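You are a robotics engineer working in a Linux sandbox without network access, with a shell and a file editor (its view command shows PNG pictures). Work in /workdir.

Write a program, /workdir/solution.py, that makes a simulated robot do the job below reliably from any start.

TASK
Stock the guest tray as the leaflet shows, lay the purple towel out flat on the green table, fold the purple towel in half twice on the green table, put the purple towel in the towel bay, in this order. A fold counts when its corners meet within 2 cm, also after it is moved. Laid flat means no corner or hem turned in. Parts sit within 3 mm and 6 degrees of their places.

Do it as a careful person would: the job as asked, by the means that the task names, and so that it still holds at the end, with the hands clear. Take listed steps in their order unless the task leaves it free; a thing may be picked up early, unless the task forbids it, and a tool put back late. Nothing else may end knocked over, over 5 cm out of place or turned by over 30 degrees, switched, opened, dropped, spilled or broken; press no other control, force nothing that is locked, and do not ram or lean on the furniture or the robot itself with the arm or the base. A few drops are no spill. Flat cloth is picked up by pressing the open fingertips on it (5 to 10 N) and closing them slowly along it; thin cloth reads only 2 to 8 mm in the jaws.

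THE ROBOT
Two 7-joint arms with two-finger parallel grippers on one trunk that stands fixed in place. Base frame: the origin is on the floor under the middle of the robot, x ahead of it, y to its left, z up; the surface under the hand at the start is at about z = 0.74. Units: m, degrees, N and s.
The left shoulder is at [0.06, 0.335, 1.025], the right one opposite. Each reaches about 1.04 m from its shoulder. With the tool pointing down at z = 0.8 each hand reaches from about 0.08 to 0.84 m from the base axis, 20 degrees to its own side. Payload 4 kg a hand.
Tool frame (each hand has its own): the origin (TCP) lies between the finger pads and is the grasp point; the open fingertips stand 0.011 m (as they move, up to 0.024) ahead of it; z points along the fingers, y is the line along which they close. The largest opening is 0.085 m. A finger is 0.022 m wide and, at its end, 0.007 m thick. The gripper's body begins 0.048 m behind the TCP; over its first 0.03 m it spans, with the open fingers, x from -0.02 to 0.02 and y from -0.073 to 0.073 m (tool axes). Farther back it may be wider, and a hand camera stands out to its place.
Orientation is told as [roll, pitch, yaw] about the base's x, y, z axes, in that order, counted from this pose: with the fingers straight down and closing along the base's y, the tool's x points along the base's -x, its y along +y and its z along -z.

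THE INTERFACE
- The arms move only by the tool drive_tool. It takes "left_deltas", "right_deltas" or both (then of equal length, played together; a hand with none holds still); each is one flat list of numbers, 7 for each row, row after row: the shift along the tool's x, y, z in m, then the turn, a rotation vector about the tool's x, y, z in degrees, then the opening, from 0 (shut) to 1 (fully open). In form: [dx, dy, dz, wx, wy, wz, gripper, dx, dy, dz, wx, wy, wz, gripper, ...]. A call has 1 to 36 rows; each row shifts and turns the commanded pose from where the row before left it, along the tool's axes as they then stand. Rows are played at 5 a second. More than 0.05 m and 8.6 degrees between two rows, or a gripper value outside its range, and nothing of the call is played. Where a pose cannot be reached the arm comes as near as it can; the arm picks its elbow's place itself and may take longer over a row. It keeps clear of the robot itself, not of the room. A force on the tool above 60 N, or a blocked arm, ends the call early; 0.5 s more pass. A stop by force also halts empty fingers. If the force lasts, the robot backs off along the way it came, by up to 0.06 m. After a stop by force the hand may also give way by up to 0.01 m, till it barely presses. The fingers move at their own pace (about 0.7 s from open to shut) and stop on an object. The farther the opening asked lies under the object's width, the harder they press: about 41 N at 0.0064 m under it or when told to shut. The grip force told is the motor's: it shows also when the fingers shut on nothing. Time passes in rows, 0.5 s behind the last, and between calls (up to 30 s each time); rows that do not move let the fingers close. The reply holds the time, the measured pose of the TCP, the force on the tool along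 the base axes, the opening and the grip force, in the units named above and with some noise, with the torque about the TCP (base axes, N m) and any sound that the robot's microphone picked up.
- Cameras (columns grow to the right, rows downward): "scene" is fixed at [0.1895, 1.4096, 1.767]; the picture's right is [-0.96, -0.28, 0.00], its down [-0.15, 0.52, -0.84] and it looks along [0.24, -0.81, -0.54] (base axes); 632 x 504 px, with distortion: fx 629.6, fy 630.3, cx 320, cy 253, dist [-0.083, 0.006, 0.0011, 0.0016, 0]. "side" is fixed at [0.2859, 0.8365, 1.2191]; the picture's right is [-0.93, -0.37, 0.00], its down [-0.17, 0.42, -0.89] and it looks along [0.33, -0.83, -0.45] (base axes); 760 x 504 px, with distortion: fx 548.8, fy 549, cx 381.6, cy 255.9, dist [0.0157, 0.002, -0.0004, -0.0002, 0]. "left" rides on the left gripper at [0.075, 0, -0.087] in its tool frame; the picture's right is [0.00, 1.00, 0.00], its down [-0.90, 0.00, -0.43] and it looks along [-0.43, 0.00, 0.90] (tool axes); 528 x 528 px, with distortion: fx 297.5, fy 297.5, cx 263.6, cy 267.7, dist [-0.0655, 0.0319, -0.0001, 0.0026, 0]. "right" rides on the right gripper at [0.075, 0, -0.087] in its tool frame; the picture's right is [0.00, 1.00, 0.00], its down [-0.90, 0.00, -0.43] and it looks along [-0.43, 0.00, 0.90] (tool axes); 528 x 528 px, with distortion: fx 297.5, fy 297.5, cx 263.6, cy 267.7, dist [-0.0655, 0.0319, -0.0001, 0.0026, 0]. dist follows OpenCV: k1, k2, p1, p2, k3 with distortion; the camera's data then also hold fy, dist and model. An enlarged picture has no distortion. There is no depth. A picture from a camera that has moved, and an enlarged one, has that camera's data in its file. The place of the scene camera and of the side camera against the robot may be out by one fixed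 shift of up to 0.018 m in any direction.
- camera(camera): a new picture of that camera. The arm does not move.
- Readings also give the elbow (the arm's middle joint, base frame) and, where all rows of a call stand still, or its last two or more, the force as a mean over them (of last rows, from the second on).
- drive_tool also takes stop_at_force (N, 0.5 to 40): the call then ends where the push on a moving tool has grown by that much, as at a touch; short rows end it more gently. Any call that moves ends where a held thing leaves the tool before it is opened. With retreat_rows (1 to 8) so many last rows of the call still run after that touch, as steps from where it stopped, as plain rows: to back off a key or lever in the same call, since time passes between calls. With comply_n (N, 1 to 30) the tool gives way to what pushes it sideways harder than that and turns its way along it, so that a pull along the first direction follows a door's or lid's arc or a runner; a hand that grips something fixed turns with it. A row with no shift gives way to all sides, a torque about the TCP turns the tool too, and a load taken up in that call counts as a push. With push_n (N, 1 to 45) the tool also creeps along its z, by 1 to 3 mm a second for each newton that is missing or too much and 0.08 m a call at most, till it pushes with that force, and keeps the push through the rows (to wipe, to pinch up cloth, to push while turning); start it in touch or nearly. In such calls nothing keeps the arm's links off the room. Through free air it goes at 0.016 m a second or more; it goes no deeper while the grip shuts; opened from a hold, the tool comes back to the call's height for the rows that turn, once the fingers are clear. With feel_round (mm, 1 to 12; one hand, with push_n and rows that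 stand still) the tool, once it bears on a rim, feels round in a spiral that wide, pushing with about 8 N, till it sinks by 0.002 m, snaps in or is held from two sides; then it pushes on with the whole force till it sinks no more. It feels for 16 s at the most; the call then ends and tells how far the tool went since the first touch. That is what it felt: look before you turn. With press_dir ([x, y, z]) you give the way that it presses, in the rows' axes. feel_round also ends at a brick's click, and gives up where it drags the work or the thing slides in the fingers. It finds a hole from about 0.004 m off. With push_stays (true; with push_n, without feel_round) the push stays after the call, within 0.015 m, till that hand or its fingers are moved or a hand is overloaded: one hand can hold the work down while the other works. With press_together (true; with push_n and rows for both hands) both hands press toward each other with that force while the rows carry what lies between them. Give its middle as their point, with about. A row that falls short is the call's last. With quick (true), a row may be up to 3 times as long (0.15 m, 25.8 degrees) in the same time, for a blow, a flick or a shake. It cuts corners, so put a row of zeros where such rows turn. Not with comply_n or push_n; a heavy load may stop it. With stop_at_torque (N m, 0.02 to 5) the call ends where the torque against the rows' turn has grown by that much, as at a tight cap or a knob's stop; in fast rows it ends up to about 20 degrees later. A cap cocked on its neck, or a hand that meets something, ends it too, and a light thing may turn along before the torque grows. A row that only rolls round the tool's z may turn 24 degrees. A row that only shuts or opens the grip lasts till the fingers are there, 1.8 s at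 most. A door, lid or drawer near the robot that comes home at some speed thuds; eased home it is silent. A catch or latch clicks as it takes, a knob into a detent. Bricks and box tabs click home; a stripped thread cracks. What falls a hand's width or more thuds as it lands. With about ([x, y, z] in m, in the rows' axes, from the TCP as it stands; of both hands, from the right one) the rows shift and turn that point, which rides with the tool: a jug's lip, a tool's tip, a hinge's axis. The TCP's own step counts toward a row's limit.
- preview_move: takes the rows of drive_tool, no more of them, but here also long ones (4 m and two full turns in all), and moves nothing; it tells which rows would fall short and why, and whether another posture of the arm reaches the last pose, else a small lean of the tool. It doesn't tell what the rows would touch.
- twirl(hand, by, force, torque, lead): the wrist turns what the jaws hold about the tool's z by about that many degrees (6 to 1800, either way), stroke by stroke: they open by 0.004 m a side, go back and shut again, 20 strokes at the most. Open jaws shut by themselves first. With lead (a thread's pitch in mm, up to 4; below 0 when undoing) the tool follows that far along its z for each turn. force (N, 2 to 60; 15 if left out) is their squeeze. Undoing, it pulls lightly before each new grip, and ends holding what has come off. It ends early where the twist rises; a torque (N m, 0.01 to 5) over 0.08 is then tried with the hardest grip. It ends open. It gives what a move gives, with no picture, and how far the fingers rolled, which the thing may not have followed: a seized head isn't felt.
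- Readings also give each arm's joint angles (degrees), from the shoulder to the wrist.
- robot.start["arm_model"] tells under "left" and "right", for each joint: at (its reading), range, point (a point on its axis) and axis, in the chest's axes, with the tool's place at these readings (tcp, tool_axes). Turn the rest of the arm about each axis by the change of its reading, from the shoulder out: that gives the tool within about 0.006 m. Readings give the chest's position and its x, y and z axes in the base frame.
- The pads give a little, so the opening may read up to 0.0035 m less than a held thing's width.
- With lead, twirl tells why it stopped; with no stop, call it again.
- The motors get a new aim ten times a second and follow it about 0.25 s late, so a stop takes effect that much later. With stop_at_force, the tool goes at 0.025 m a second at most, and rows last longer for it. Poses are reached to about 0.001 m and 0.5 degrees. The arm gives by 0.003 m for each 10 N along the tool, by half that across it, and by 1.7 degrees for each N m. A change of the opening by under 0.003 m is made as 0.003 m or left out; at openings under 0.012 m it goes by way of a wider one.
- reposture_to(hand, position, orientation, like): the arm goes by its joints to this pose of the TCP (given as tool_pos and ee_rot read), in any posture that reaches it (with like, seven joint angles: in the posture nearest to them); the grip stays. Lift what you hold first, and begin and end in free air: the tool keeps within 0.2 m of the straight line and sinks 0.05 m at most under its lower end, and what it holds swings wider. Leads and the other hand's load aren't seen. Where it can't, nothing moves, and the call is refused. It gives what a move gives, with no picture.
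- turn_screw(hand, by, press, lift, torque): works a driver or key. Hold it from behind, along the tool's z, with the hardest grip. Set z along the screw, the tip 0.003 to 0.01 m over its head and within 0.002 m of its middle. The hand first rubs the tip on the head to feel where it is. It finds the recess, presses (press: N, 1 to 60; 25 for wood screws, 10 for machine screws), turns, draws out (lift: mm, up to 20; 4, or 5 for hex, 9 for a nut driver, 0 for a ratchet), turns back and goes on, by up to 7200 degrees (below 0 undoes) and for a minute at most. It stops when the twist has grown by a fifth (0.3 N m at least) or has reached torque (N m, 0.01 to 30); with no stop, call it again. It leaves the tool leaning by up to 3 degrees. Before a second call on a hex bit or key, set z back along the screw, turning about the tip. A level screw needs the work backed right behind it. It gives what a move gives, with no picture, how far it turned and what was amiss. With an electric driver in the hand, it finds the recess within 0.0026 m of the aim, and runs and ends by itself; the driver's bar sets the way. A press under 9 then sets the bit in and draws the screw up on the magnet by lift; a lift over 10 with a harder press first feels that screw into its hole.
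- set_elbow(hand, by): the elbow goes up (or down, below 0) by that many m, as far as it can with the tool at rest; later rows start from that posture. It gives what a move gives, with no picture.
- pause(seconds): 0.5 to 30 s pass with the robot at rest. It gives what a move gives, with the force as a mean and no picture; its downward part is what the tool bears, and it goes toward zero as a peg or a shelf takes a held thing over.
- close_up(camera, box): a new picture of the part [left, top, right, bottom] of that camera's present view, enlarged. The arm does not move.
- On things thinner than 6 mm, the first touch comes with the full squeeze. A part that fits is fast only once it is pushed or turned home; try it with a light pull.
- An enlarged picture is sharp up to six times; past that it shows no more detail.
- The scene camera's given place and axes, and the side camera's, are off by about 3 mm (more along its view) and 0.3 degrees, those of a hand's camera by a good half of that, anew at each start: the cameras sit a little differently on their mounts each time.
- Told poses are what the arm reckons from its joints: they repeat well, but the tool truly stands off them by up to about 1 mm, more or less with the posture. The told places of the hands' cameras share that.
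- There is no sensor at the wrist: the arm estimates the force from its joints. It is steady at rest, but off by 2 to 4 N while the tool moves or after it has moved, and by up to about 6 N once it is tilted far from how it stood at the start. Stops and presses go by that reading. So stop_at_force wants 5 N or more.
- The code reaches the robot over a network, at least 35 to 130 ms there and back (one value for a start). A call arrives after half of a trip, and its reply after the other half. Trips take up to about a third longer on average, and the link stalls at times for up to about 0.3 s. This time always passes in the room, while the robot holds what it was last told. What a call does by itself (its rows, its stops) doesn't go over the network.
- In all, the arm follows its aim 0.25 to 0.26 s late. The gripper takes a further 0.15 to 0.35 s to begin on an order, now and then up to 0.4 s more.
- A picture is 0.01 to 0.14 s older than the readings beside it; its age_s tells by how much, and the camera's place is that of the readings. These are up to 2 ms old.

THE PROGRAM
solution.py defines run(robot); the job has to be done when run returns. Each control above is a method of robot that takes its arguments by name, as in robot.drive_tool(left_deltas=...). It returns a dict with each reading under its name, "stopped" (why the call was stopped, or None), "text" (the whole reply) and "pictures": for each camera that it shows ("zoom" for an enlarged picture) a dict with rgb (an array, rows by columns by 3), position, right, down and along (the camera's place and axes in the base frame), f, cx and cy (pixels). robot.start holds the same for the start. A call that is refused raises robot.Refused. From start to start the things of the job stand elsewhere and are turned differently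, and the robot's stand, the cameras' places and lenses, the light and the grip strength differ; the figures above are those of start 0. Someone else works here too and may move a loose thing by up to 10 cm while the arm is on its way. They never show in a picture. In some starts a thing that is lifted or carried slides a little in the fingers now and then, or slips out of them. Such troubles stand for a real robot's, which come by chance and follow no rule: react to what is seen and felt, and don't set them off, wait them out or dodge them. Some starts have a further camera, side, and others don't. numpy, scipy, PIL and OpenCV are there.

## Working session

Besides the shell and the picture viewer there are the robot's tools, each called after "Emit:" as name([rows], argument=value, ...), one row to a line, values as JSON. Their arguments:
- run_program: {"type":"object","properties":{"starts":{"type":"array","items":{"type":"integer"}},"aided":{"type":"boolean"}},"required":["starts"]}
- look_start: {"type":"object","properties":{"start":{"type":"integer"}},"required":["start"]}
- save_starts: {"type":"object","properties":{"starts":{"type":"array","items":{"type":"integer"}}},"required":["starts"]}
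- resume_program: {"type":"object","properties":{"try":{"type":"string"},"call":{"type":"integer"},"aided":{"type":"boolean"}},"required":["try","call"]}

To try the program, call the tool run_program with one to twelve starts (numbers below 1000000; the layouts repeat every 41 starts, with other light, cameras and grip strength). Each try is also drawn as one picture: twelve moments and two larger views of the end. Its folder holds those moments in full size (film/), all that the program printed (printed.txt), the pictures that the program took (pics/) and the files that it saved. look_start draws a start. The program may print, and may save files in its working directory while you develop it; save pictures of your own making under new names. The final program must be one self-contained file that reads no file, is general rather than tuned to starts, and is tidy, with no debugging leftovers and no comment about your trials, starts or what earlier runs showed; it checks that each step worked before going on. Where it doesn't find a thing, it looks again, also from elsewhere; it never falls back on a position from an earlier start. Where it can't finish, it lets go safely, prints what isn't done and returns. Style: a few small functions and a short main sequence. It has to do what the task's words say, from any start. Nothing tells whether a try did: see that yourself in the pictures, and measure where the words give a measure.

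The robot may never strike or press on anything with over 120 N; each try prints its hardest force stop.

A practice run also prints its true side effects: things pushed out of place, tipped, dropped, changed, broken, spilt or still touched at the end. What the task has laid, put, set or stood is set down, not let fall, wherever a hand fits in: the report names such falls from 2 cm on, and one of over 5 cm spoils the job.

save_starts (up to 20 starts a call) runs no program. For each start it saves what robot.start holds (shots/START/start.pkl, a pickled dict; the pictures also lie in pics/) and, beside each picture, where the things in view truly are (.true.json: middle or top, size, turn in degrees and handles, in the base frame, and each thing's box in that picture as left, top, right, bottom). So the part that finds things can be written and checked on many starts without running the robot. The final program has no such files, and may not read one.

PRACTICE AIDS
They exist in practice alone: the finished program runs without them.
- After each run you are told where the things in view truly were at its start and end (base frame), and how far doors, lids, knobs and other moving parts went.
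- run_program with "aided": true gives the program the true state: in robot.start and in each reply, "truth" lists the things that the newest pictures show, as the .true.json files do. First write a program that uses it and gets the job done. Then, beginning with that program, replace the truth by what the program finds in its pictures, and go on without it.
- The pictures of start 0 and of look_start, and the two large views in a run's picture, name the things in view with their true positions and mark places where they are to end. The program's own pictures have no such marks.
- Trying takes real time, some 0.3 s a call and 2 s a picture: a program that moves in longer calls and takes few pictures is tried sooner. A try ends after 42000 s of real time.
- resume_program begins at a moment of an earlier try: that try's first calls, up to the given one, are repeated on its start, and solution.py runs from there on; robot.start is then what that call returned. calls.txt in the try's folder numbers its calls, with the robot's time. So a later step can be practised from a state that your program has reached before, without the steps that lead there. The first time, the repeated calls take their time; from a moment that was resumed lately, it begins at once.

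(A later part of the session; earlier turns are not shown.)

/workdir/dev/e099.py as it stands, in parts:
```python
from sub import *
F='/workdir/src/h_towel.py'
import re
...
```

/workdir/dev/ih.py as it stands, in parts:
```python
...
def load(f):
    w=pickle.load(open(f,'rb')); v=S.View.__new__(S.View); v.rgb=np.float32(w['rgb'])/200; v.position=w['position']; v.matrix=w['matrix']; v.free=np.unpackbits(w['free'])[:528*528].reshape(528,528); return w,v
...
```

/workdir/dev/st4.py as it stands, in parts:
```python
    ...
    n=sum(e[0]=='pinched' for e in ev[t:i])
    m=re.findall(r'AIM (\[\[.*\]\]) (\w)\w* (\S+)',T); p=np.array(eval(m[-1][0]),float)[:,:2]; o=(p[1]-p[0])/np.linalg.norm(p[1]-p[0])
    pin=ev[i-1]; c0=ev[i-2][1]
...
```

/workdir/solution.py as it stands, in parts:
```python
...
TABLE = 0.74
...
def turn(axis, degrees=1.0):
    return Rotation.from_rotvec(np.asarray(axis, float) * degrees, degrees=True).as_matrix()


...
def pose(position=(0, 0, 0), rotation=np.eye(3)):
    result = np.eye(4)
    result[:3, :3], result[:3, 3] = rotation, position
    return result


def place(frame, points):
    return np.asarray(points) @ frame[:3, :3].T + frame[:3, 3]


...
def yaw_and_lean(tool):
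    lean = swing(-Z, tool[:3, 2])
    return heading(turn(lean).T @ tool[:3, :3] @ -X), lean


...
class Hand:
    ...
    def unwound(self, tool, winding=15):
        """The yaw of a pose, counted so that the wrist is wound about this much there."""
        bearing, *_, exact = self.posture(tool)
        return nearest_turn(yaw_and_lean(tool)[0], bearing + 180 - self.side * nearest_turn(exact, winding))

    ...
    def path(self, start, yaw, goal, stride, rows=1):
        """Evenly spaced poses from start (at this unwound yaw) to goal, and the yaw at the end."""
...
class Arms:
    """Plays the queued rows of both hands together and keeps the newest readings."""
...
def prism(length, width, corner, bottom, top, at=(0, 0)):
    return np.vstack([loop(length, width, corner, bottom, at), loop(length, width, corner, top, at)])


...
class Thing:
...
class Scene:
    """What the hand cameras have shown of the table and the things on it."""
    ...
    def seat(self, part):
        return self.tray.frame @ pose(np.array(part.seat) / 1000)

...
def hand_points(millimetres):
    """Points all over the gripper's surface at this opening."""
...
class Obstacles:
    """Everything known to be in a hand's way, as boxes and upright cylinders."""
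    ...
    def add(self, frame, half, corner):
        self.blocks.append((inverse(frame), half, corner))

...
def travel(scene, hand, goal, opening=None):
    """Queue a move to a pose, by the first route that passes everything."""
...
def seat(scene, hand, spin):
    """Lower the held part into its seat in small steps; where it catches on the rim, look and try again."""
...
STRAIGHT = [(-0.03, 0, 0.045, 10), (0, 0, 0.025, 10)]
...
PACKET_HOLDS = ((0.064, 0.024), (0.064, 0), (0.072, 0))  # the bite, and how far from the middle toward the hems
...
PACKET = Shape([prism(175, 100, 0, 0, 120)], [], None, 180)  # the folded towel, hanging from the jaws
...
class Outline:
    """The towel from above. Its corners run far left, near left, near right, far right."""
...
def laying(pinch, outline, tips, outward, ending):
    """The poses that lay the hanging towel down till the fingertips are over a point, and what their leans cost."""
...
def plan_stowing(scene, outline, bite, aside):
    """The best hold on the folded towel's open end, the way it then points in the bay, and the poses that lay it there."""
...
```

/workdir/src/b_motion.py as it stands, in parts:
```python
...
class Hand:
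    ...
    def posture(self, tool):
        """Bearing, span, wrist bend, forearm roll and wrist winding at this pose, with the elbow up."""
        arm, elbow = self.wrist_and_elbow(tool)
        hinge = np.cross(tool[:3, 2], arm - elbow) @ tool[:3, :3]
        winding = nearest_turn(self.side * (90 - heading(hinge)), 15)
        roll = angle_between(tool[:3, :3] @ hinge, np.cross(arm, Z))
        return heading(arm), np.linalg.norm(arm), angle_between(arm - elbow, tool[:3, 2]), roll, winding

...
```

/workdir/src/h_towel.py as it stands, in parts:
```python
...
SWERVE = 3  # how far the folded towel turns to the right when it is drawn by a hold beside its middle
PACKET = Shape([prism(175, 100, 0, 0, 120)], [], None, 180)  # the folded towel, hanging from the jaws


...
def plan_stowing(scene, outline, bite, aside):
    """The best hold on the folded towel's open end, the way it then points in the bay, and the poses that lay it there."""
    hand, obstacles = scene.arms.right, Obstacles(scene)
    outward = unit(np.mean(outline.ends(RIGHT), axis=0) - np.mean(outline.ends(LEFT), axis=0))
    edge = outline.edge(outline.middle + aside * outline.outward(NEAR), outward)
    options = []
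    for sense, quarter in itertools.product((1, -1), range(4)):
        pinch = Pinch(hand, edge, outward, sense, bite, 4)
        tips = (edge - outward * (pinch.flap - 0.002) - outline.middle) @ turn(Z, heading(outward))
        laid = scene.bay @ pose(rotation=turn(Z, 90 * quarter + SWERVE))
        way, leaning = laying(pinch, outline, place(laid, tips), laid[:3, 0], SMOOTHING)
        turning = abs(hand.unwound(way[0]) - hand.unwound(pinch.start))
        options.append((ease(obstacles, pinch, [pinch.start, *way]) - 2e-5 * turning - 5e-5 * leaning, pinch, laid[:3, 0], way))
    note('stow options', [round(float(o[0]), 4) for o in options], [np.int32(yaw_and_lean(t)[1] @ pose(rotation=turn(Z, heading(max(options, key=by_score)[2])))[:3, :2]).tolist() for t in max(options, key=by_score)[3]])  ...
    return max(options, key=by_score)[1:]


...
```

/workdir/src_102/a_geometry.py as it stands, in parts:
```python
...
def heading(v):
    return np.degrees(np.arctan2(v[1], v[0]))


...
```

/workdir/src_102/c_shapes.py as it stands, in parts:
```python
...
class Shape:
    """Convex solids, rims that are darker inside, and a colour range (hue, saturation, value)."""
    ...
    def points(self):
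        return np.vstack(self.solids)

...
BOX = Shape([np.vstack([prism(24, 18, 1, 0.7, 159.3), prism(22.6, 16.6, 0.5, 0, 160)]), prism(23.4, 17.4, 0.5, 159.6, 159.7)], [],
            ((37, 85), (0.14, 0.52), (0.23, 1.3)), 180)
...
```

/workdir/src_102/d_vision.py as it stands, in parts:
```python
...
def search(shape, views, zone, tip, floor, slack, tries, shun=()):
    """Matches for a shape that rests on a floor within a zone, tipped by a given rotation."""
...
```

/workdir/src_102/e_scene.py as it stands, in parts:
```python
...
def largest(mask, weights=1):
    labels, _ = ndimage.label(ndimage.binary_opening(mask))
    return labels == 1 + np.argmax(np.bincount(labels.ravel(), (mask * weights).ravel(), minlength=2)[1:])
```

View /workdir/view/c.png

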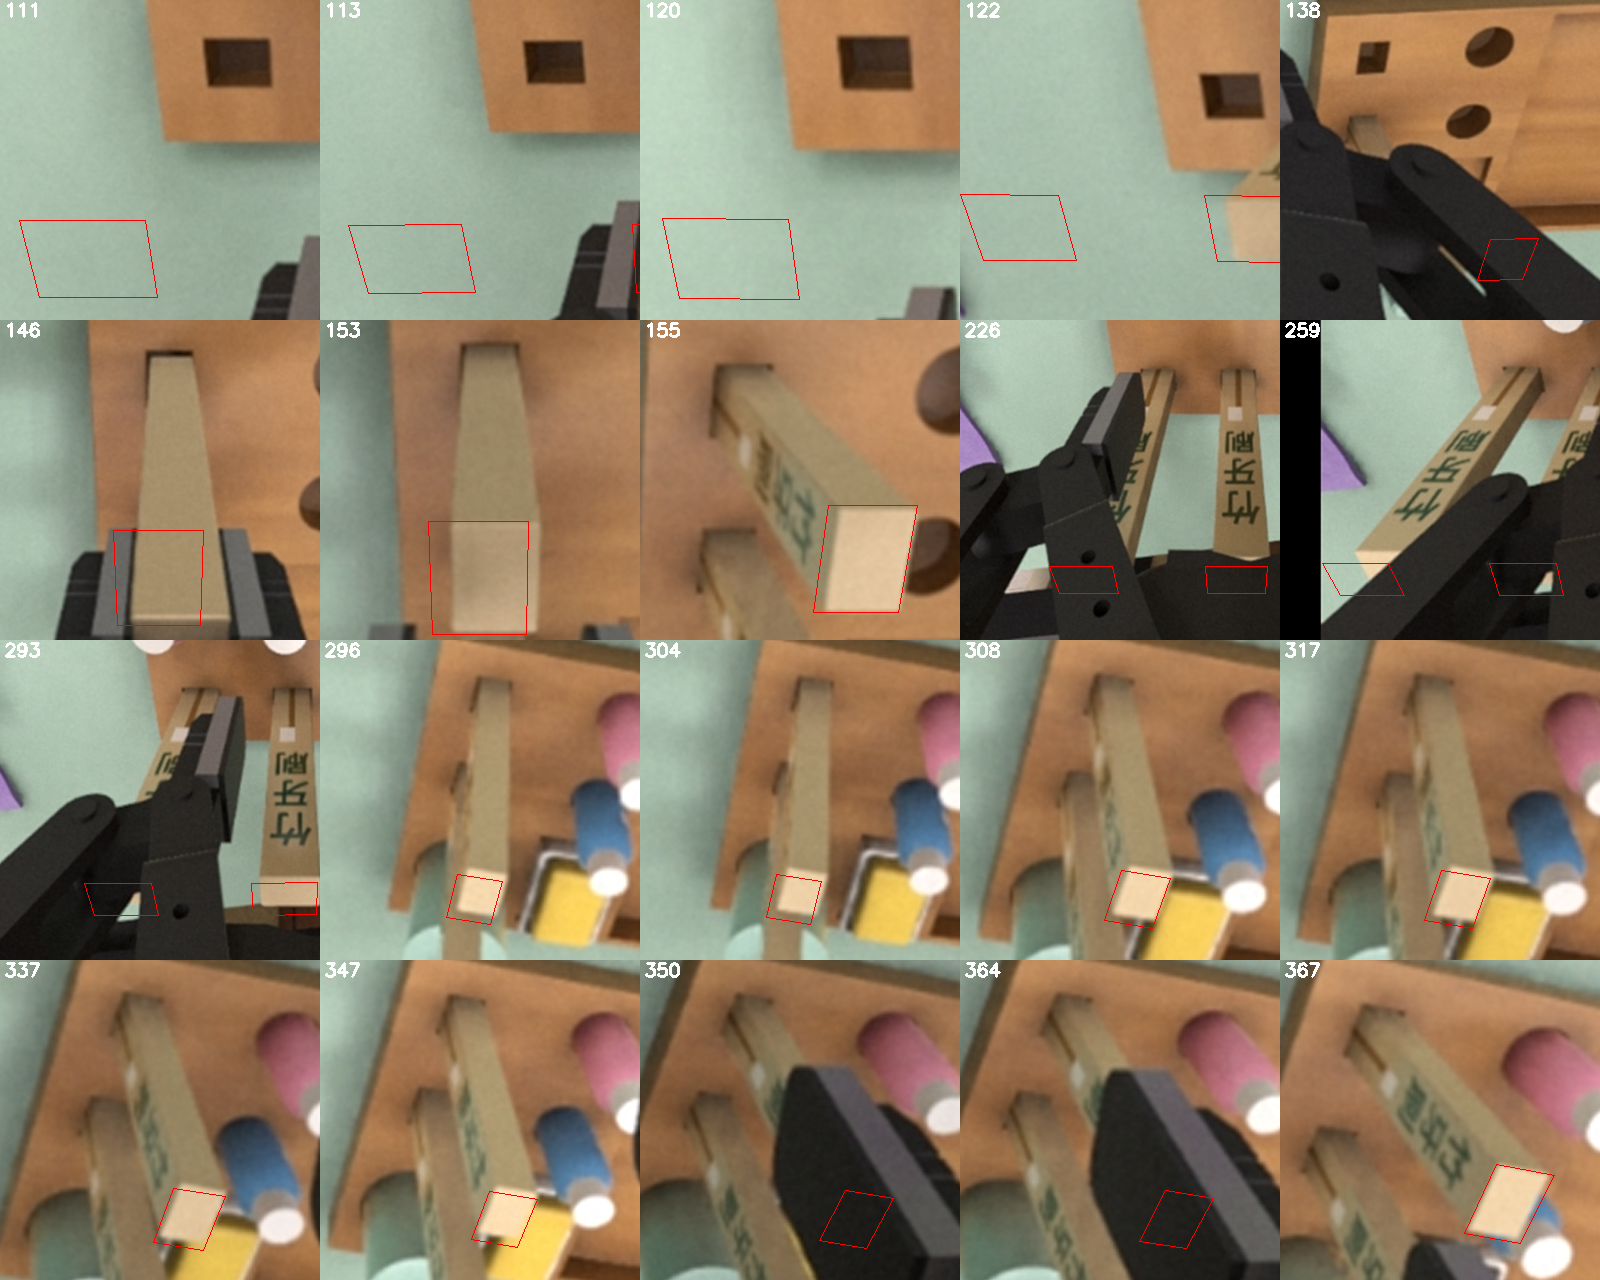

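View /workdir/runs/102_start1325/film.png

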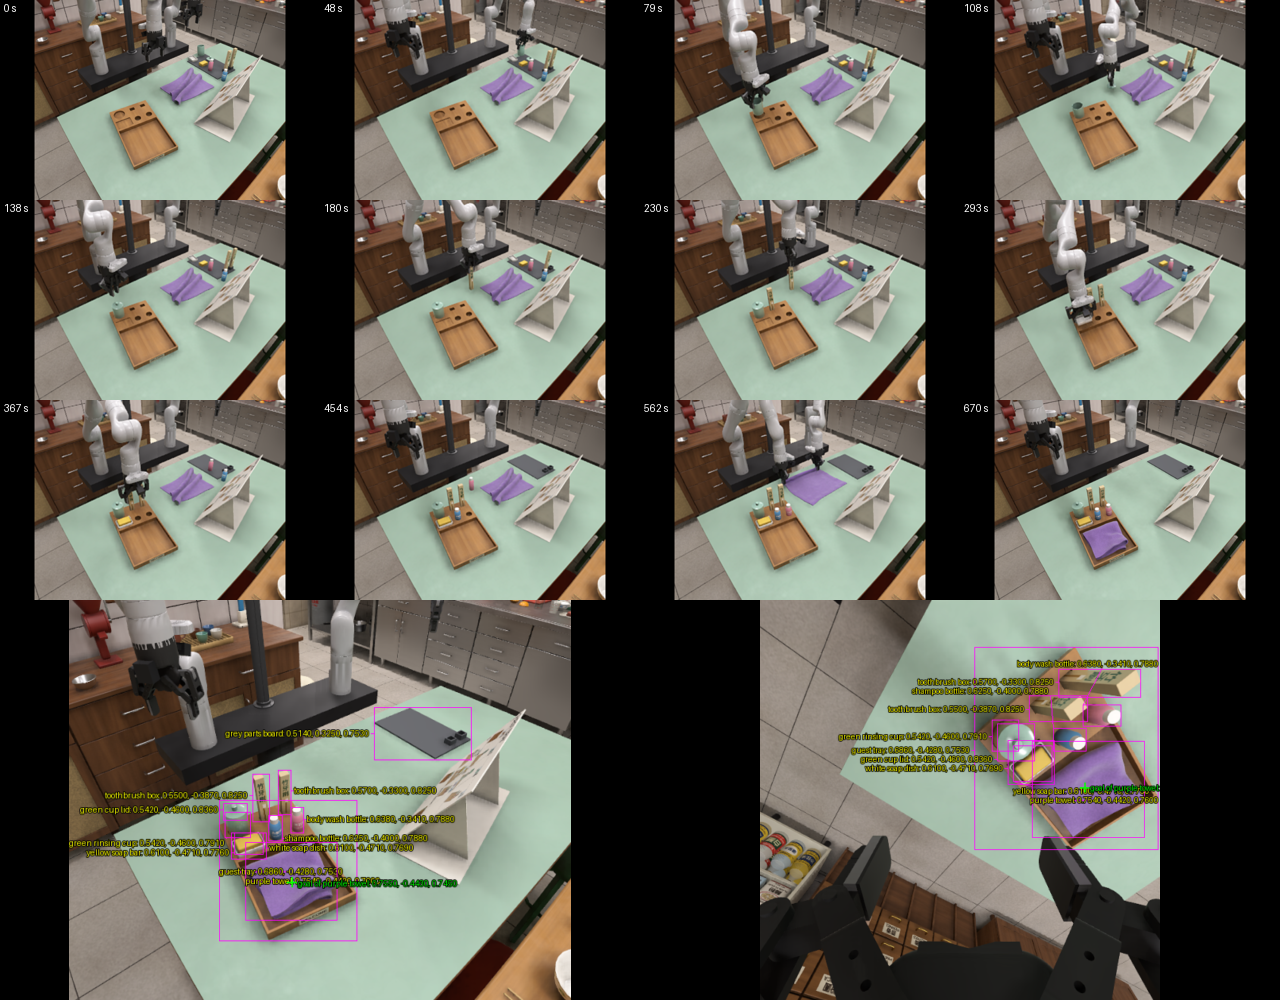

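```bash
cd /workdir && tail -42 runs/102_start1325/calls.txt | awk '{printf "%s %s %s; ", $1,$2,$4}'; echo; python3 - <<'EOF'
import json,glob,cv2,numpy as np
fs=sorted(glob.glob('/workdir/runs/102_start1325/pics/*.json'))[-14:]
ims=[]
for f in fs:
    j=json.load(open(f)); print(f.split('/')[-1], [round(x,3) for x in j['position']], [round(x,2) for x in j['along']])
    if 'right' in f:
        im=cv2.resize(cv2.imread(f[:-4]+'png'),(400,400)); cv2.putText(im,f.split('/')[-1][:3],(4,16),0,0.6,(255,255,255),2); ims.append(im)
ims=ims[-8:]; ims+=[ims[0]*0]*(-len(ims)%4)
cv2.imwrite('/workdir/view/c.png',np.vstack([np.hstack(ims[i:i+4]) for i in range(0,len(ims),4)]))
EOF
```

```text
300 582.3 drive_tool; 301 586.0 drive_tool; 302 589.8 drive_tool; 303 593.8 drive_tool; 304 595.8 drive_tool; 305 595.8 camera; 306 595.9 camera; 307 597.1 drive_tool; 308 597.2 camera; 309 597.2 camera; 310 600.5 drive_tool; 311 603.9 drive_tool; 312 603.9 camera; 313 605.1 drive_tool; 314 608.9 drive_tool; 315 612.8 drive_tool; 316 616.8 drive_tool; 317 621.6 drive_tool; 318 625.1 drive_tool; 319 625.2 camera; 320 628.7 drive_tool; 321 628.7 camera; 322 628.8 camera; 323 630.2 drive_tool; 324 630.2 camera; 325 630.3 camera; 326 633.0 drive_tool; 327 636.1 drive_tool; 328 636.2 camera; 329 637.4 drive_tool; 330 641.3 drive_tool; 331 645.0 drive_tool; 332 652.2 drive_tool; 333 655.8 drive_tool; 334 658.7 drive_tool; 335 662.1 drive_tool; 336 662.1 camera; 337 665.7 drive_tool; 338 665.7 camera; 339 666.5 drive_tool; 340 667.6 drive_tool; 341 670.1 drive_tool; 
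339_right.json [0.65, -0.069, 0.909] [-0.02, -0.43, -0.9]
346_left.json [0.496, 0.049, 1.147] [0.0, 0.43, -0.9]
347_right.json [0.498, -0.089, 1.147] [-0.0, -0.43, -0.9]
349_left.json [0.42, 0.037, 1.147] [-0.0, 0.43, -0.9]
350_right.json [0.422, -0.102, 1.147] [0.0, -0.43, -0.9]
353_left.json [0.47, 0.129, 0.909] [-0.42, -0.14, -0.89]
361_right.json [0.639, -0.423, 1.112] [0.43, -0.07, -0.9]
363_left.json [0.42, 0.036, 1.147] [-0.0, 0.43, -0.9]
364_right.json [0.421, -0.101, 1.149] [-0.0, -0.43, -0.9]
366_left.json [0.426, -0.04, 1.148] [0.0, 0.43, -0.9]
367_right.json [0.429, -0.179, 1.148] [-0.0, -0.43, -0.9]
370_right.json [0.483, -0.184, 0.91] [-0.44, 0.14, -0.89]
379_right.json [0.637, -0.423, 1.113] [0.42, -0.07, -0.9]
381_right.json [0.735, -0.511, 0.997] [-0.11, -0.41, -0.9]
```

View /workdir/view/c.png

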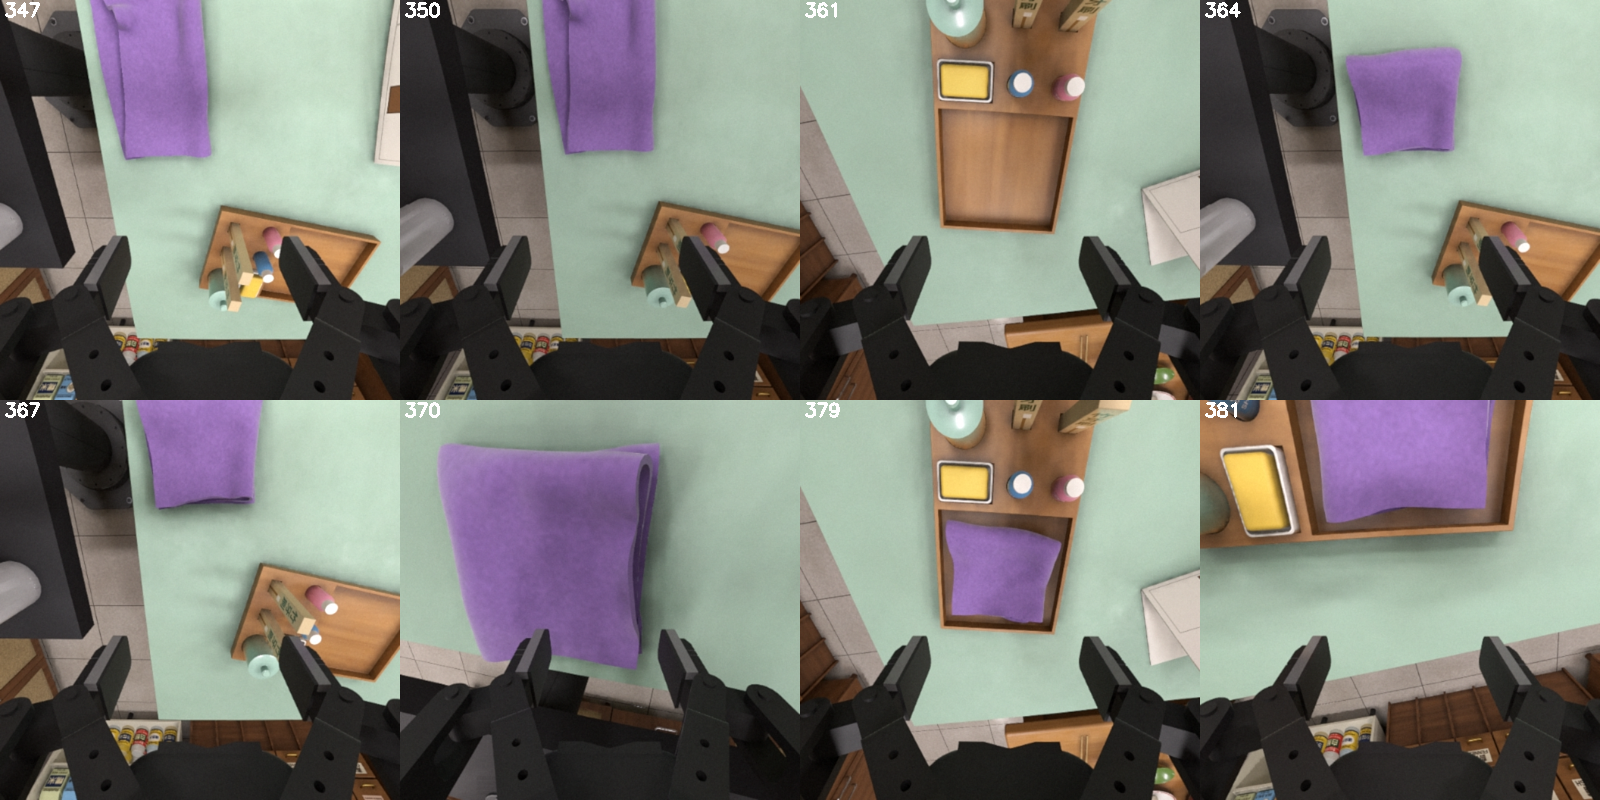

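```bash
cd /workdir && cat > dev/r103.py <<'EOF'
import sys,pickle,numpy as np
sys.path.insert(0,'/workdir')
import solution as S
from solution import *
d=pickle.load(open('/workdir/runs/100_start1095/s014.pkl','rb'))
class R: start=d['latest']
def setup(tray,middle,yaw,leaflet=None):
    scene=Scene(Arms(R)); scene.tray.frame=pose((tray[0],tray[1],TABLE),turn(Z,tray[2]))
    scene.leaflet.frame=leaflet
    for p in scene.parts: p.frame,p.lost,p.seated=scene.seat(p),False,True
    c=np.array([(*middle,TABLE)])+np.array([(1,1,0),(-1,1,0),(-1,-1,0),(1,-1,0)])*0.079@turn(Z,yaw).T
    o=Outline(c,0.025,np.vstack([np.linspace(c[i],c[(i+1)%4],200) for i in range(4)]))
    pinch,onward,way=plan_stowing(scene,o,*PACKET_HOLDS[0]); h=pinch.hand
    h.aim=laying(pinch,o,pinch.edge-pinch.outward*pinch.flap,pinch.outward,STRAIGHT)[0][0]; h.yaw=h.unwound(h.aim); h.opening=0
    h.load,h.held=Thing('towel',S.PACKET),np.eye(4)
    return scene,h,way,pinch
def poses(h,a):
    for r in h.rows:
        a=a@pose(r[:3],Rotation.from_rotvec(r[3:6],degrees=True).as_matrix()); yield a
def boxes(scene):
    ob=Obstacles(scene); ob.blocks=[]
    for p in scene.parts:
        if p.shape is BOX: ob.add(p.frame@pose(p.shape.middle),p.shape.size/2,0)
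    return ob
def gap(ob,pts):
    return min(np.linalg.norm(np.maximum(abs(place(i,pts))-hf,0),axis=1).min() for i,hf,_ in ob.blocks)
SHEET=np.array([(x,y,z) for x in np.arange(-0.104,0.105,0.008) for y in (-0.02,0,0.02) for z in np.arange(0.02,0.141,0.008)])
if __name__=='__main__':
    scene,h,way,pinch=setup((0.686,-0.428,78),(0.45,-0.12),-17.5,pose((0.867,0.029,TABLE),turn(Z,-77)))
    a=h.aim.copy(); print(pinch.sense,np.round(a[:3,3],3),np.round(way[0][:3,3],3),np.round(yaw_and_lean(way[0])[1]))
    travel(scene,h,way[0]); ob=boxes(scene)
    for t in [*poses(h,a),*way]:
        print(np.round(t[:3,3],3),round(yaw_and_lean(t)[0]),'hand %.3f model %.3f sheet %.3f'%(gap(ob,place(t,hand_points(10))),gap(ob,place(t,S.PACKET.points)),gap(ob,place(t,SHEET))))
    print(S.PACKET.points.shape,S.PACKET.size)
EOF
python3 dev/r103.py; sed -n 1,62p src/c_shapes.py
```

```text
-1 [ 0.45  -0.041  0.912] [ 0.763 -0.351  0.915] [25. -4.  0.]
[ 0.467 -0.059  0.912] 163 hand 0.206 model 0.184 sheet 0.210
[ 0.484 -0.076  0.912] 163 hand 0.183 model 0.167 sheet 0.196
[ 0.502 -0.093  0.912] 164 hand 0.160 model 0.151 sheet 0.183
[ 0.519 -0.11   0.912] 164 hand 0.138 model 0.138 sheet 0.171
[ 0.537 -0.127  0.913] 165 hand 0.117 model 0.126 sheet 0.160
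[ 0.554 -0.145  0.913] 165 hand 0.099 model 0.117 sheet 0.149
[ 0.571 -0.162  0.913] 166 hand 0.084 model 0.113 sheet 0.137
[ 0.589 -0.179  0.913] 166 hand 0.072 model 0.115 sheet 0.126
[ 0.606 -0.196  0.913] 167 hand 0.061 model 0.103 sheet 0.113
[ 0.624 -0.213  0.913] 167 hand 0.050 model 0.079 sheet 0.101
[ 0.641 -0.231  0.914] 168 hand 0.049 model 0.057 sheet 0.088
[ 0.658 -0.248  0.914] 168 hand 0.059 model 0.039 sheet 0.074
[ 0.676 -0.265  0.914] 169 hand 0.077 model 0.026 sheet 0.061
[ 0.693 -0.282  0.914] 169 hand 0.090 model 0.026 sheet 0.047
[ 0.711 -0.299  0.914] 170 hand 0.104 model 0.044 sheet 0.043
[ 0.728 -0.317  0.914] 170 hand 0.120 model 0.065 sheet 0.051
[ 0.746 -0.334  0.915] 171 hand 0.138 model 0.086 sheet 0.068
[ 0.763 -0.351  0.915] 171 hand 0.156 model 0.105 sheet 0.088
[ 0.763 -0.351  0.915] 171 hand 0.156 model 0.105 sheet 0.088
[ 0.763 -0.351  0.915] 171 hand 0.156 model 0.105 sheet 0.088
[ 0.764 -0.345  0.887] 171 hand 0.150 model 0.106 sheet 0.088
[ 0.753 -0.412  0.814] 171 hand 0.140 model 0.105 sheet 0.090
[ 0.748 -0.447  0.792] 171 hand 0.138 model 0.108 sheet 0.093
[ 0.724 -0.449  0.792] 171 hand 0.115 model 0.085 sheet 0.071
(16, 3) [0.175 0.1   0.12 ]

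# ---------------------------------------------------------------- shapes (sizes given in mm)

def loop(length, width, corner, height, at=(0, 0)):
    """The outline of a level rectangle with rounded corners."""
    points = []
    for quarter, (sx, sy) in enumerate([(1, 1), (-1, 1), (-1, -1), (1, -1)]):
        for angle in np.radians(90 * quarter + np.linspace(0, 90, 2 + int(min(corner, 10)))):
            points.append([at[0] + sx * (length / 2 - corner) + corner * np.cos(angle),
                           at[1] + sy * (width / 2 - corner) + corner * np.sin(angle), height])
    return np.array(points) / 1000


def ring(diameter, height, at=(0, 0)):
    return loop(diameter, diameter, diameter / 2, height, at)


def prism(length, width, corner, bottom, top, at=(0, 0)):
    return np.vstack([loop(length, width, corner, bottom, at), loop(length, width, corner, top, at)])


def lathed(*profile):
    return np.vstack([ring(diameter, height) for diameter, height in profile])


@dataclass(eq=False)
class Shape:
    """Convex solids, rims that are darker inside, and a colour range (hue, saturation, value)."""
    solids: list
    rims: list
    colour: tuple
    symmetry: int  # the turn after which it looks the same; 0 if round
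    blocks: list = None  # what the hand must avoid, if not the solids
    label: str = None  # how white a bottle's lettering is (0 to 9), every 5 degrees across its -y side
    topple: float = 90  # its tilt when it has fallen over

    @cached_property
    def points(self):
        return np.vstack(self.solids)

    @cached_property
    def size(self):
        return np.ptp(self.points, axis=0)

    @cached_property
    def middle(self):
        return Z * (self.points[:, 2].min() + self.size[2] / 2)

    @property
    def sides(self):
        """The attitudes in which it lies when it has fallen over."""
        return [turn(Y, self.topple)] + [turn(X, 90)] * bool(self.symmetry)

    def lit(self, attitude):
        """The same shape, allowed to look brighter if it is tipped over, with its sides to the light."""
        return self if attitude[2, 2] > 0.7 else replace(self, colour=(*self.colour[:2], (self.colour[2][0], 1.5)))

    def bare(self, above=0):
        """The same shape in any colour, and only as much of it as stands above a height."""
        return replace(self, solids=[np.maximum(solid, (-1, -1, above)) for solid in self.solids], colour=ANY_COLOUR)
```

```bash
cd /workdir && cat > dev/r104.py <<'EOF'
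from r103 import *
import json
# the packet as the program saw it: replay the two pictures through the program's own tracing
def view(name):
    j=json.load(open(f'/workdir/runs/102_start1325/pics/{name}.json')); im=cv2.imread(f'/workdir/runs/102_start1325/pics/{name}.png').astype(int)
    b,g,r=im[...,0],im[...,1],im[...,2]; m=np.uint8(largest((b>g+20)&(r>g+5)))
    c=cv2.findContours(m,0,1)[0][0][:,0].astype(float)
    u=cv2.undistortPoints(c[:,None],np.array([[j['f'],0,j['cx']],[0,j.get('fy',j['f']),j['cy']],[0,0,1]]),np.array(j['dist']))[:,0]
    ray=np.c_[u,np.ones(len(u))]@np.array([j['right'],j['down'],j['along']]); return (j['position']+ray*((0.76-j['position'][2])/ray[:,2:]))[:,:2]
(mx,my),size,ang=cv2.minAreaRect(np.float32(view('364_right'))); print(mx,my,size,ang); yaw=(ang+45)%90-45
for dx,dy in((0,0),(0.005,0),(-0.005,0),(0,0.005),(0,-0.005)):
  for ty in (0,0.002):
    scene,h,way,pinch=setup((0.686,-0.428+ty,78),(mx+dx,my+dy),yaw,pose((0.867,0.029,TABLE),turn(Z,-77)))
    a=h.aim.copy(); travel(scene,h,way[0]); ob=boxes(scene); P=[*poses(h,a),*way]
    print(dx,dy,pinch.sense,len(h.rows),'top %.3f'%max(t[2,3] for t in P),'hand %.3f sheet %.3f'%tuple(min(gap(ob,place(t,p)) for t in P) for p in(hand_points(10),SHEET)),np.round(way[0][:3,3],3))
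    if dx==dy==ty==0:
        for t in P: print('    ',np.round(t[:3,3],3),round(yaw_and_lean(t)[0]),'hand %.3f model %.3f sheet %.3f'%(gap(ob,place(t,hand_points(10))),gap(ob,place(t,S.PACKET.points)),gap(ob,place(t,SHEET))))
EOF
cd dev && python3 r104.py
```

```text
0.4294811487197876 -0.11301567405462265 (0.1735142171382904, 0.15404535830020905) 3.15816593170166
0 0 -1 32 top 1.017 hand 0.063 sheet 0.000 [ 0.657 -0.433  0.917]
     [ 0.401 -0.04   0.933] -177 hand 0.250 model 0.240 sheet 0.269
     [ 0.401 -0.04   0.954] -177 hand 0.256 model 0.243 sheet 0.270
     [ 0.401 -0.04   0.975] -177 hand 0.264 model 0.247 sheet 0.273
     [ 0.401 -0.04   0.996] -177 hand 0.273 model 0.253 sheet 0.277
     [ 0.401 -0.04   1.017] -177 hand 0.283 model 0.260 sheet 0.280
     [ 0.401 -0.04   1.017] -177 hand 0.283 model 0.260 sheet 0.280
     [ 0.415 -0.06   1.017] -173 hand 0.262 model 0.241 sheet 0.265
     [ 0.428 -0.081  1.017] -169 hand 0.242 model 0.224 sheet 0.249
     [ 0.442 -0.102  1.017] -165 hand 0.224 model 0.207 sheet 0.230
     [ 0.455 -0.122  1.017] -160 hand 0.207 model 0.192 sheet 0.209
     [ 0.469 -0.143  1.017] -156 hand 0.192 model 0.177 sheet 0.186
     [ 0.482 -0.164  1.017] -152 hand 0.177 model 0.158 sheet 0.162
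     [ 0.496 -0.185  1.017] -148 hand 0.157 model 0.130 sheet 0.136
     [ 0.509 -0.205  1.017] -144 hand 0.138 model 0.103 sheet 0.110
     [ 0.522 -0.226  1.017] -140 hand 0.120 model 0.079 sheet 0.083
     [ 0.536 -0.247  1.017] -136 hand 0.105 model 0.055 sheet 0.057
     [ 0.549 -0.267  1.017] -132 hand 0.093 model 0.033 sheet 0.031
     [ 0.563 -0.288  1.017] -128 hand 0.088 model 0.007 sheet 0.006
     [ 0.576 -0.309  1.017] -124 hand 0.087 model 0.000 sheet 0.000
     [ 0.59  -0.33   1.017] -119 hand 0.089 model 0.029 sheet 0.000
     [ 0.603 -0.35   1.017] -115 hand 0.092 model 0.034 sheet 0.000
     [ 0.617 -0.371  1.017] -111 hand 0.098 model 0.036 sheet 0.005
     [ 0.63  -0.392  1.017] -107 hand 0.105 model 0.034 sheet 0.026
     [ 0.643 -0.412  1.017] -103 hand 0.116 model 0.023 sheet 0.045
     [ 0.657 -0.433  1.017] -99 hand 0.127 model 0.031 sheet 0.057
     [ 0.657 -0.433  1.017] -99 hand 0.127 model 0.031 sheet 0.057
     [ 0.657 -0.433  0.997] -99 hand 0.114 model 0.031 sheet 0.057
     [ 0.657 -0.433  0.977] -99 hand 0.103 model 0.031 sheet 0.057
     [ 0.657 -0.433  0.957] -99 hand 0.093 model 0.031 sheet 0.057
     [ 0.657 -0.433  0.937] -99 hand 0.087 model 0.031 sheet 0.057
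     [ 0.657 -0.433  0.917] -99 hand 0.078 model 0.031 sheet 0.057
     [ 0.657 -0.433  0.917] -99 hand 0.078 model 0.031 sheet 0.057
     [ 0.657 -0.433  0.917] -99 hand 0.078 model 0.031 sheet 0.057
     [ 0.657 -0.433  0.887] -99 hand 0.063 model 0.031 sheet 0.057
     [ 0.722 -0.443  0.814] -99 hand 0.110 model 0.116 sheet 0.140
     [ 0.759 -0.449  0.792] -99 hand 0.093 model 0.159 sheet 0.195
     [ 0.761 -0.473  0.792] -99 hand 0.098 model 0.166 sheet 0.200
0 0 -1 32 top 1.017 hand 0.063 sheet 0.000 [ 0.657 -0.431  0.917]
0.005 0 -1 32 top 1.017 hand 0.063 sheet 0.000 [ 0.657 -0.433  0.917]
0.005 0 -1 32 top 1.017 hand 0.063 sheet 0.000 [ 0.657 -0.431  0.917]
-0.005 0 -1 32 top 1.017 hand 0.063 sheet 0.000 [ 0.657 -0.433  0.917]
-0.005 0 -1 32 top 1.017 hand 0.063 sheet 0.000 [ 0.657 -0.431  0.917]
0 0.005 -1 32 top 1.017 hand 0.063 sheet 0.000 [ 0.657 -0.433  0.917]
0 0.005 -1 32 top 1.017 hand 0.063 sheet 0.000 [ 0.657 -0.431  0.917]
0 -0.005 -1 32 top 1.017 hand 0.063 sheet 0.000 [ 0.657 -0.433  0.917]
0 -0.005 -1 32 top 1.017 hand 0.063 sheet 0.000 [ 0.657 -0.431  0.917]
```

```bash
cd /workdir/dev && cat > r105.py <<'EOF'
from r103 import *
import re,glob,time
def frame(l):
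    m=re.search(r'\[\s*(\S+)\s+(\S+)\s+(\S+?)\s*\] yaw (\S+)',l[l.index(']')+1:]); return float(m[1])/1000,float(m[2])/1000,float(m[4])
cases={}
for f in sorted(glob.glob('/workdir/runs/0[6-9]*/log.txt')):
    look=tray=leaf=None
    for l in open(f):
        try:
            if 'TOWEL look' in l: look=np.array(eval(re.search(r'\[\[.*\]\]',l)[0]))/1000
            elif ' tray ' in l and 'yaw' in l: tray=frame(l)
            elif '] leaflet' in l and 'yaw' in l: leaf=frame(l)
        except Exception: pass
        if 'stow options' in l and look is not None and tray:
            cases[int(f.split('start')[1].split('/')[0])%41]=(tray,look.mean(0),heading(np.r_[look[0]+look[3]-look[1]-look[2],0]),leaf and pose((leaf[0],leaf[1],TABLE),turn(Z,leaf[2]))); break
cases[99]=((0.686,-0.428,78),(0.4295,-0.113),3.2,pose((0.867,0.029,TABLE),turn(Z,-77)))
OLD=S.PACKET; NEW=Shape([np.mgrid[-100:101:10,-40:41:10,20:141:20].reshape(3,-1).T/1000],[],None,180)
for k,c in sorted(cases.items()):
    out=[]
    for shape in (OLD,NEW):
        S.PACKET=shape; scene,h,way,pinch=setup(*c); a=h.aim.copy(); t0=time.time(); travel(scene,h,way[0]); t0=time.time()-t0
        ob=boxes(scene); P=[*poses(h,a)]
        out.append('rows %2d top %.3f hand %3d sheet %3d span %.3f bend %3d wind %4d t%.1f'%(len(h.rows),max(t[2,3] for t in P),*(1000*min(gap(ob,place(t,p)) for t in P+way) for p in(hand_points(10),SHEET)),max(h.posture(t)[1] for t in P),max(h.posture(t)[2] for t in P),max(abs(h.posture(t)[4]) for t in P),t0))
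    if out[0][:-5]!=out[1][:-5] or int(out[0].split()[7])<20: print('%2d yaw %4d'%(k,c[0][2]),' | '.join(out),flush=True)
print(len(cases),'cases')
EOF
python3 r105.py
```

```text
 0 yaw   19 rows 34 top 1.062 hand  63 sheet  15 span 0.644 bend  93 wind   44 t0.2 | rows 35 top 1.077 hand  63 sheet  30 span 0.652 bend  96 wind   44 t0.3
 1 yaw  102 rows 19 top 0.917 hand 115 sheet  70 span 0.668 bend  82 wind   26 t0.0 | rows 27 top 0.972 hand 115 sheet  70 span 0.686 bend  91 wind   30 t0.2
 2 yaw  -97 rows 13 top 0.917 hand 106 sheet 103 span 0.449 bend  54 wind   18 t0.0 | rows 17 top 0.927 hand 106 sheet 103 span 0.453 bend  56 wind   19 t0.0
 3 yaw -108 rows 15 top 0.917 hand 106 sheet 103 span 0.513 bend  58 wind   15 t0.0 | rows 19 top 0.927 hand 106 sheet 103 span 0.517 bend  59 wind   19 t0.1
 4 yaw  -69 rows 15 top 0.917 hand 106 sheet 103 span 0.520 bend  64 wind   39 t0.0 | rows 19 top 0.927 hand 106 sheet 103 span 0.524 bend  65 wind   39 t0.1
 5 yaw   14 rows 34 top 1.047 hand  63 sheet   0 span 0.697 bend 102 wind   38 t0.2 | rows 36 top 1.077 hand  63 sheet  30 span 0.712 bend 109 wind   38 t0.3
 6 yaw  -89 rows 13 top 0.917 hand 106 sheet 103 span 0.473 bend  56 wind   19 t0.0 | rows 17 top 0.927 hand 106 sheet 103 span 0.477 bend  58 wind   23 t0.0
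 7 yaw  -83 rows 15 top 0.917 hand 106 sheet 103 span 0.554 bend  66 wind   30 t0.0 | rows 19 top 0.927 hand 106 sheet 103 span 0.557 bend  67 wind   30 t0.1
 8 yaw  -64 rows 16 top 0.917 hand 106 sheet 103 span 0.517 bend  64 wind   46 t0.0 | rows 20 top 0.927 hand 106 sheet 103 span 0.521 bend  66 wind   46 t0.1
 9 yaw  -47 rows 20 top 0.917 hand 106 sheet 103 span 0.600 bend  76 wind   71 t0.0 | rows 24 top 0.927 hand 106 sheet 103 span 0.603 bend  78 wind   71 t0.1
10 yaw   28 rows 33 top 1.047 hand  46 sheet   1 span 0.729 bend 108 wind   51 t0.2 | rows 35 top 1.077 hand  46 sheet  31 span 0.727 bend 110 wind   51 t0.3
11 yaw  -51 rows 33 top 1.047 hand  63 sheet  18 span 0.569 bend  74 wind   31 t0.2 | rows 34 top 1.062 hand  63 sheet  27 span 0.577 bend  77 wind   32 t0.2
12 yaw  -45 rows 33 top 1.032 hand  63 sheet  19 span 0.710 bend  95 wind   23 t0.2 | rows 36 top 1.062 hand  63 sheet  29 span 0.724 bend 102 wind   24 t0.3
13 yaw   78 rows 32 top 1.017 hand  63 sheet   0 span 0.722 bend 111 wind   90 t0.2 | rows 35 top 1.077 hand  63 sheet  30 span 0.730 bend 121 wind   90 t0.3
14 yaw   -7 rows 34 top 1.062 hand  63 sheet  15 span 0.686 bend  96 wind   28 t0.2 | rows 35 top 1.077 hand  63 sheet  30 span 0.694 bend  99 wind   28 t0.3
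15 yaw   38 rows 36 top 1.047 hand  46 sheet   1 span 0.730 bend 104 wind   59 t0.2 | rows 37 top 1.077 hand  46 sheet  31 span 0.728 bend 106 wind   60 t0.3
16 yaw   76 rows 17 top 0.917 hand  85 sheet  49 span 0.607 bend  65 wind   39 t0.0 | rows 25 top 0.972 hand 115 sheet  54 span 0.627 bend  74 wind   42 t0.2
17 yaw  -85 rows 14 top 0.917 hand 106 sheet 103 span 0.528 bend  63 wind   26 t0.0 | rows 18 top 0.927 hand 106 sheet 103 span 0.532 bend  64 wind   26 t0.1
18 yaw  -18 rows 34 top 1.047 hand  63 sheet   3 span 0.673 bend  89 wind   41 t0.2 | rows 36 top 1.077 hand  63 sheet  30 span 0.688 bend  95 wind   42 t0.3
19 yaw  -90 rows 11 top 0.917 hand 106 sheet 103 span 0.441 bend  52 wind   16 t0.0 | rows 15 top 0.927 hand 106 sheet 103 span 0.446 bend  54 wind   21 t0.0
20 yaw  -41 rows 34 top 1.047 hand  63 sheet   9 span 0.632 bend  82 wind   27 t0.2 | rows 35 top 1.062 hand  63 sheet  22 span 0.640 bend  84 wind   27 t0.2
22 yaw  -62 rows 16 top 0.917 hand 106 sheet 103 span 0.489 bend  63 wind   59 t0.0 | rows 20 top 0.927 hand 106 sheet 103 span 0.493 bend  65 wind   59 t0.1
23 yaw  -33 rows 32 top 1.047 hand  63 sheet   7 span 0.617 bend  78 wind   39 t0.2 | rows 33 top 1.062 hand  63 sheet  22 span 0.625 bend  81 wind   39 t0.2
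24 yaw  -96 rows 11 top 0.917 hand 106 sheet 103 span 0.576 bend  62 wind   24 t0.0 | rows 15 top 0.927 hand 106 sheet 103 span 0.579 bend  64 wind   27 t0.1
25 yaw  -25 rows 31 top 1.047 hand  63 sheet   0 span 0.570 bend  80 wind   16 t0.2 | rows 33 top 1.077 hand  63 sheet  30 span 0.588 bend  85 wind   17 t0.3
26 yaw  -31 rows 35 top 1.047 hand  63 sheet   7 span 0.575 bend  78 wind   38 t0.2 | rows 36 top 1.062 hand  63 sheet  21 span 0.583 bend  81 wind   38 t0.3
27 yaw -103 rows 13 top 0.917 hand 106 sheet 103 span 0.404 bend  46 wind   37 t0.0 | rows 17 top 0.927 hand 106 sheet 103 span 0.420 bend  48 wind   41 t0.1
28 yaw  -89 rows 12 top 0.917 hand 106 sheet 103 span 0.428 bend  51 wind   28 t0.0 | rows 16 top 0.927 hand 106 sheet 103 span 0.443 bend  52 wind   33 t0.1
29 yaw   20 rows 32 top 1.062 hand  63 sheet  15 span 0.550 bend  82 wind   41 t0.2 | rows 33 top 1.077 hand  63 sheet  30 span 0.559 bend  85 wind   41 t0.3
30 yaw  -55 rows 32 top 1.032 hand  63 sheet  29 span 0.659 bend  81 wind   33 t0.2 | rows 35 top 1.062 hand  63 sheet  36 span 0.674 bend  87 wind   34 t0.2
31 yaw    7 rows 33 top 1.062 hand  63 sheet  15 span 0.630 bend  89 wind   40 t0.2 | rows 34 top 1.077 hand  63 sheet  30 span 0.638 bend  91 wind   41 t0.3
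32 yaw   19 rows 34 top 1.062 hand  63 sheet  15 span 0.563 bend  85 wind   45 t0.2 | rows 35 top 1.077 hand  63 sheet  30 span 0.572 bend  88 wind   46 t0.3
33 yaw  -21 rows 33 top 1.047 hand  63 sheet   0 span 0.689 bend  95 wind   14 t0.2 | rows 35 top 1.077 hand  63 sheet  30 span 0.704 bend 101 wind   15 t0.3
34 yaw  -21 rows 35 top 1.047 hand  63 sheet   7 span 0.729 bend 106 wind   30 t0.2 | rows 36 top 1.062 hand  63 sheet  21 span 0.728 bend 107 wind   30 t0.2
35 yaw  106 rows 18 top 0.917 hand 112 sheet  70 span 0.718 bend  88 wind   23 t0.0 | rows 26 top 0.972 hand 112 sheet  70 span 0.729 bend  98 wind   23 t0.2
36 yaw  -51 rows 20 top 0.917 hand 106 sheet 103 span 0.613 bend  78 wind   68 t0.0 | rows 24 top 0.927 hand 106 sheet 103 span 0.616 bend  79 wind   68 t0.1
37 yaw   -8 rows 34 top 1.062 hand  63 sheet  15 span 0.638 bend  89 wind   34 t0.2 | rows 35 top 1.077 hand  63 sheet  30 span 0.647 bend  91 wind   34 t0.3
38 yaw  -85 rows 13 top 0.917 hand 106 sheet 103 span 0.424 bend  50 wind   30 t0.0 | rows 17 top 0.927 hand 106 sheet 103 span 0.441 bend  52 wind   35 t0.1
39 yaw   89 rows 26 top 0.957 hand  99 sheet  48 span 0.672 bend  83 wind   41 t0.1 | rows 29 top 0.987 hand 115 sheet  52 span 0.683 bend  87 wind   42 t0.3
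40 yaw  104 rows 25 top 0.972 hand 115 sheet  70 span 0.730 bend 100 wind   22 t0.1 | rows 27 top 1.002 hand 115 sheet  70 span 0.730 bend 102 wind   22 t0.3
99 yaw   78 rows 31 top 1.017 hand  63 sheet   0 span 0.722 bend 111 wind   90 t0.2 | rows 36 top 1.077 hand  63 sheet  30 span 0.728 bend 120 wind   90 t0.3
42 cases
```

```bash
cd /workdir && python3 - <<'EOF'
F='/workdir/src/h_towel.py'
s=open(F).read()
a="PACKET = Shape([prism(175, 100, 0, 0, 120)], [], None, 180)  # the folded towel, hanging from the jaws\n"
b="# Points all through the folded towel as it hangs from the jaws, so close that a toothbrush box does not fit between them.\nPACKET = Shape([np.mgrid[-100:101:10, -40:41:10, 12:133:20].reshape(3, -1).T / 1000], [], None, 180)\n"
assert a in s; open(F,'w').write(s.replace(a,b))
EOF
./build.sh final && cp solution.py final_103.py && rm -rf src_103 && cp -r src src_103 && cd dev && sed -i 's/^OLD=.*/OLD=NEW=S.PACKET/; s/for shape in (OLD,NEW)/for shape in (NEW,)/; s/    if out\[0\].*: print/    if int(out[0].split()[7])<25 or int(out[0].split()[11])>105: print/' r105.py && python3 r105.py
```

```text
2090 solution.py
 0 yaw   19 rows 34 top 1.062 hand  63 sheet  15 span 0.644 bend  93 wind   44 t0.3
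 5 yaw   14 rows 35 top 1.062 hand  63 sheet  15 span 0.704 bend 105 wind   38 t0.3
10 yaw   28 rows 35 top 1.062 hand  46 sheet  16 span 0.728 bend 109 wind   51 t0.3
11 yaw  -51 rows 33 top 1.047 hand  63 sheet  18 span 0.569 bend  74 wind   31 t0.2
12 yaw  -45 rows 35 top 1.047 hand  63 sheet  21 span 0.717 bend  98 wind   23 t0.2
13 yaw   78 rows 35 top 1.062 hand  63 sheet  15 span 0.728 bend 118 wind   90 t0.2
14 yaw   -7 rows 34 top 1.062 hand  63 sheet  15 span 0.686 bend  96 wind   28 t0.2
15 yaw   38 rows 37 top 1.062 hand  46 sheet  16 span 0.728 bend 105 wind   59 t0.3
18 yaw  -18 rows 35 top 1.062 hand  63 sheet  16 span 0.681 bend  92 wind   42 t0.2
20 yaw  -41 rows 34 top 1.047 hand  63 sheet   9 span 0.632 bend  82 wind   27 t0.2
23 yaw  -33 rows 33 top 1.062 hand  63 sheet  22 span 0.625 bend  81 wind   39 t0.2
25 yaw  -25 rows 32 top 1.062 hand  63 sheet  15 span 0.579 bend  82 wind   17 t0.2
26 yaw  -31 rows 36 top 1.062 hand  63 sheet  21 span 0.583 bend  81 wind   38 t0.2
29 yaw   20 rows 32 top 1.062 hand  63 sheet  15 span 0.550 bend  82 wind   41 t0.3
31 yaw    7 rows 33 top 1.062 hand  63 sheet  15 span 0.630 bend  89 wind   40 t0.2
32 yaw   19 rows 34 top 1.062 hand  63 sheet  15 span 0.563 bend  85 wind   45 t0.3
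33 yaw  -21 rows 34 top 1.062 hand  63 sheet  15 span 0.696 bend  98 wind   14 t0.2
34 yaw  -21 rows 36 top 1.062 hand  63 sheet  21 span 0.728 bend 107 wind   30 t0.2
37 yaw   -8 rows 34 top 1.062 hand  63 sheet  15 span 0.638 bend  89 wind   34 t0.3
99 yaw   78 rows 35 top 1.062 hand  63 sheet  15 span 0.729 bend 119 wind   90 t0.3
42 cases
```

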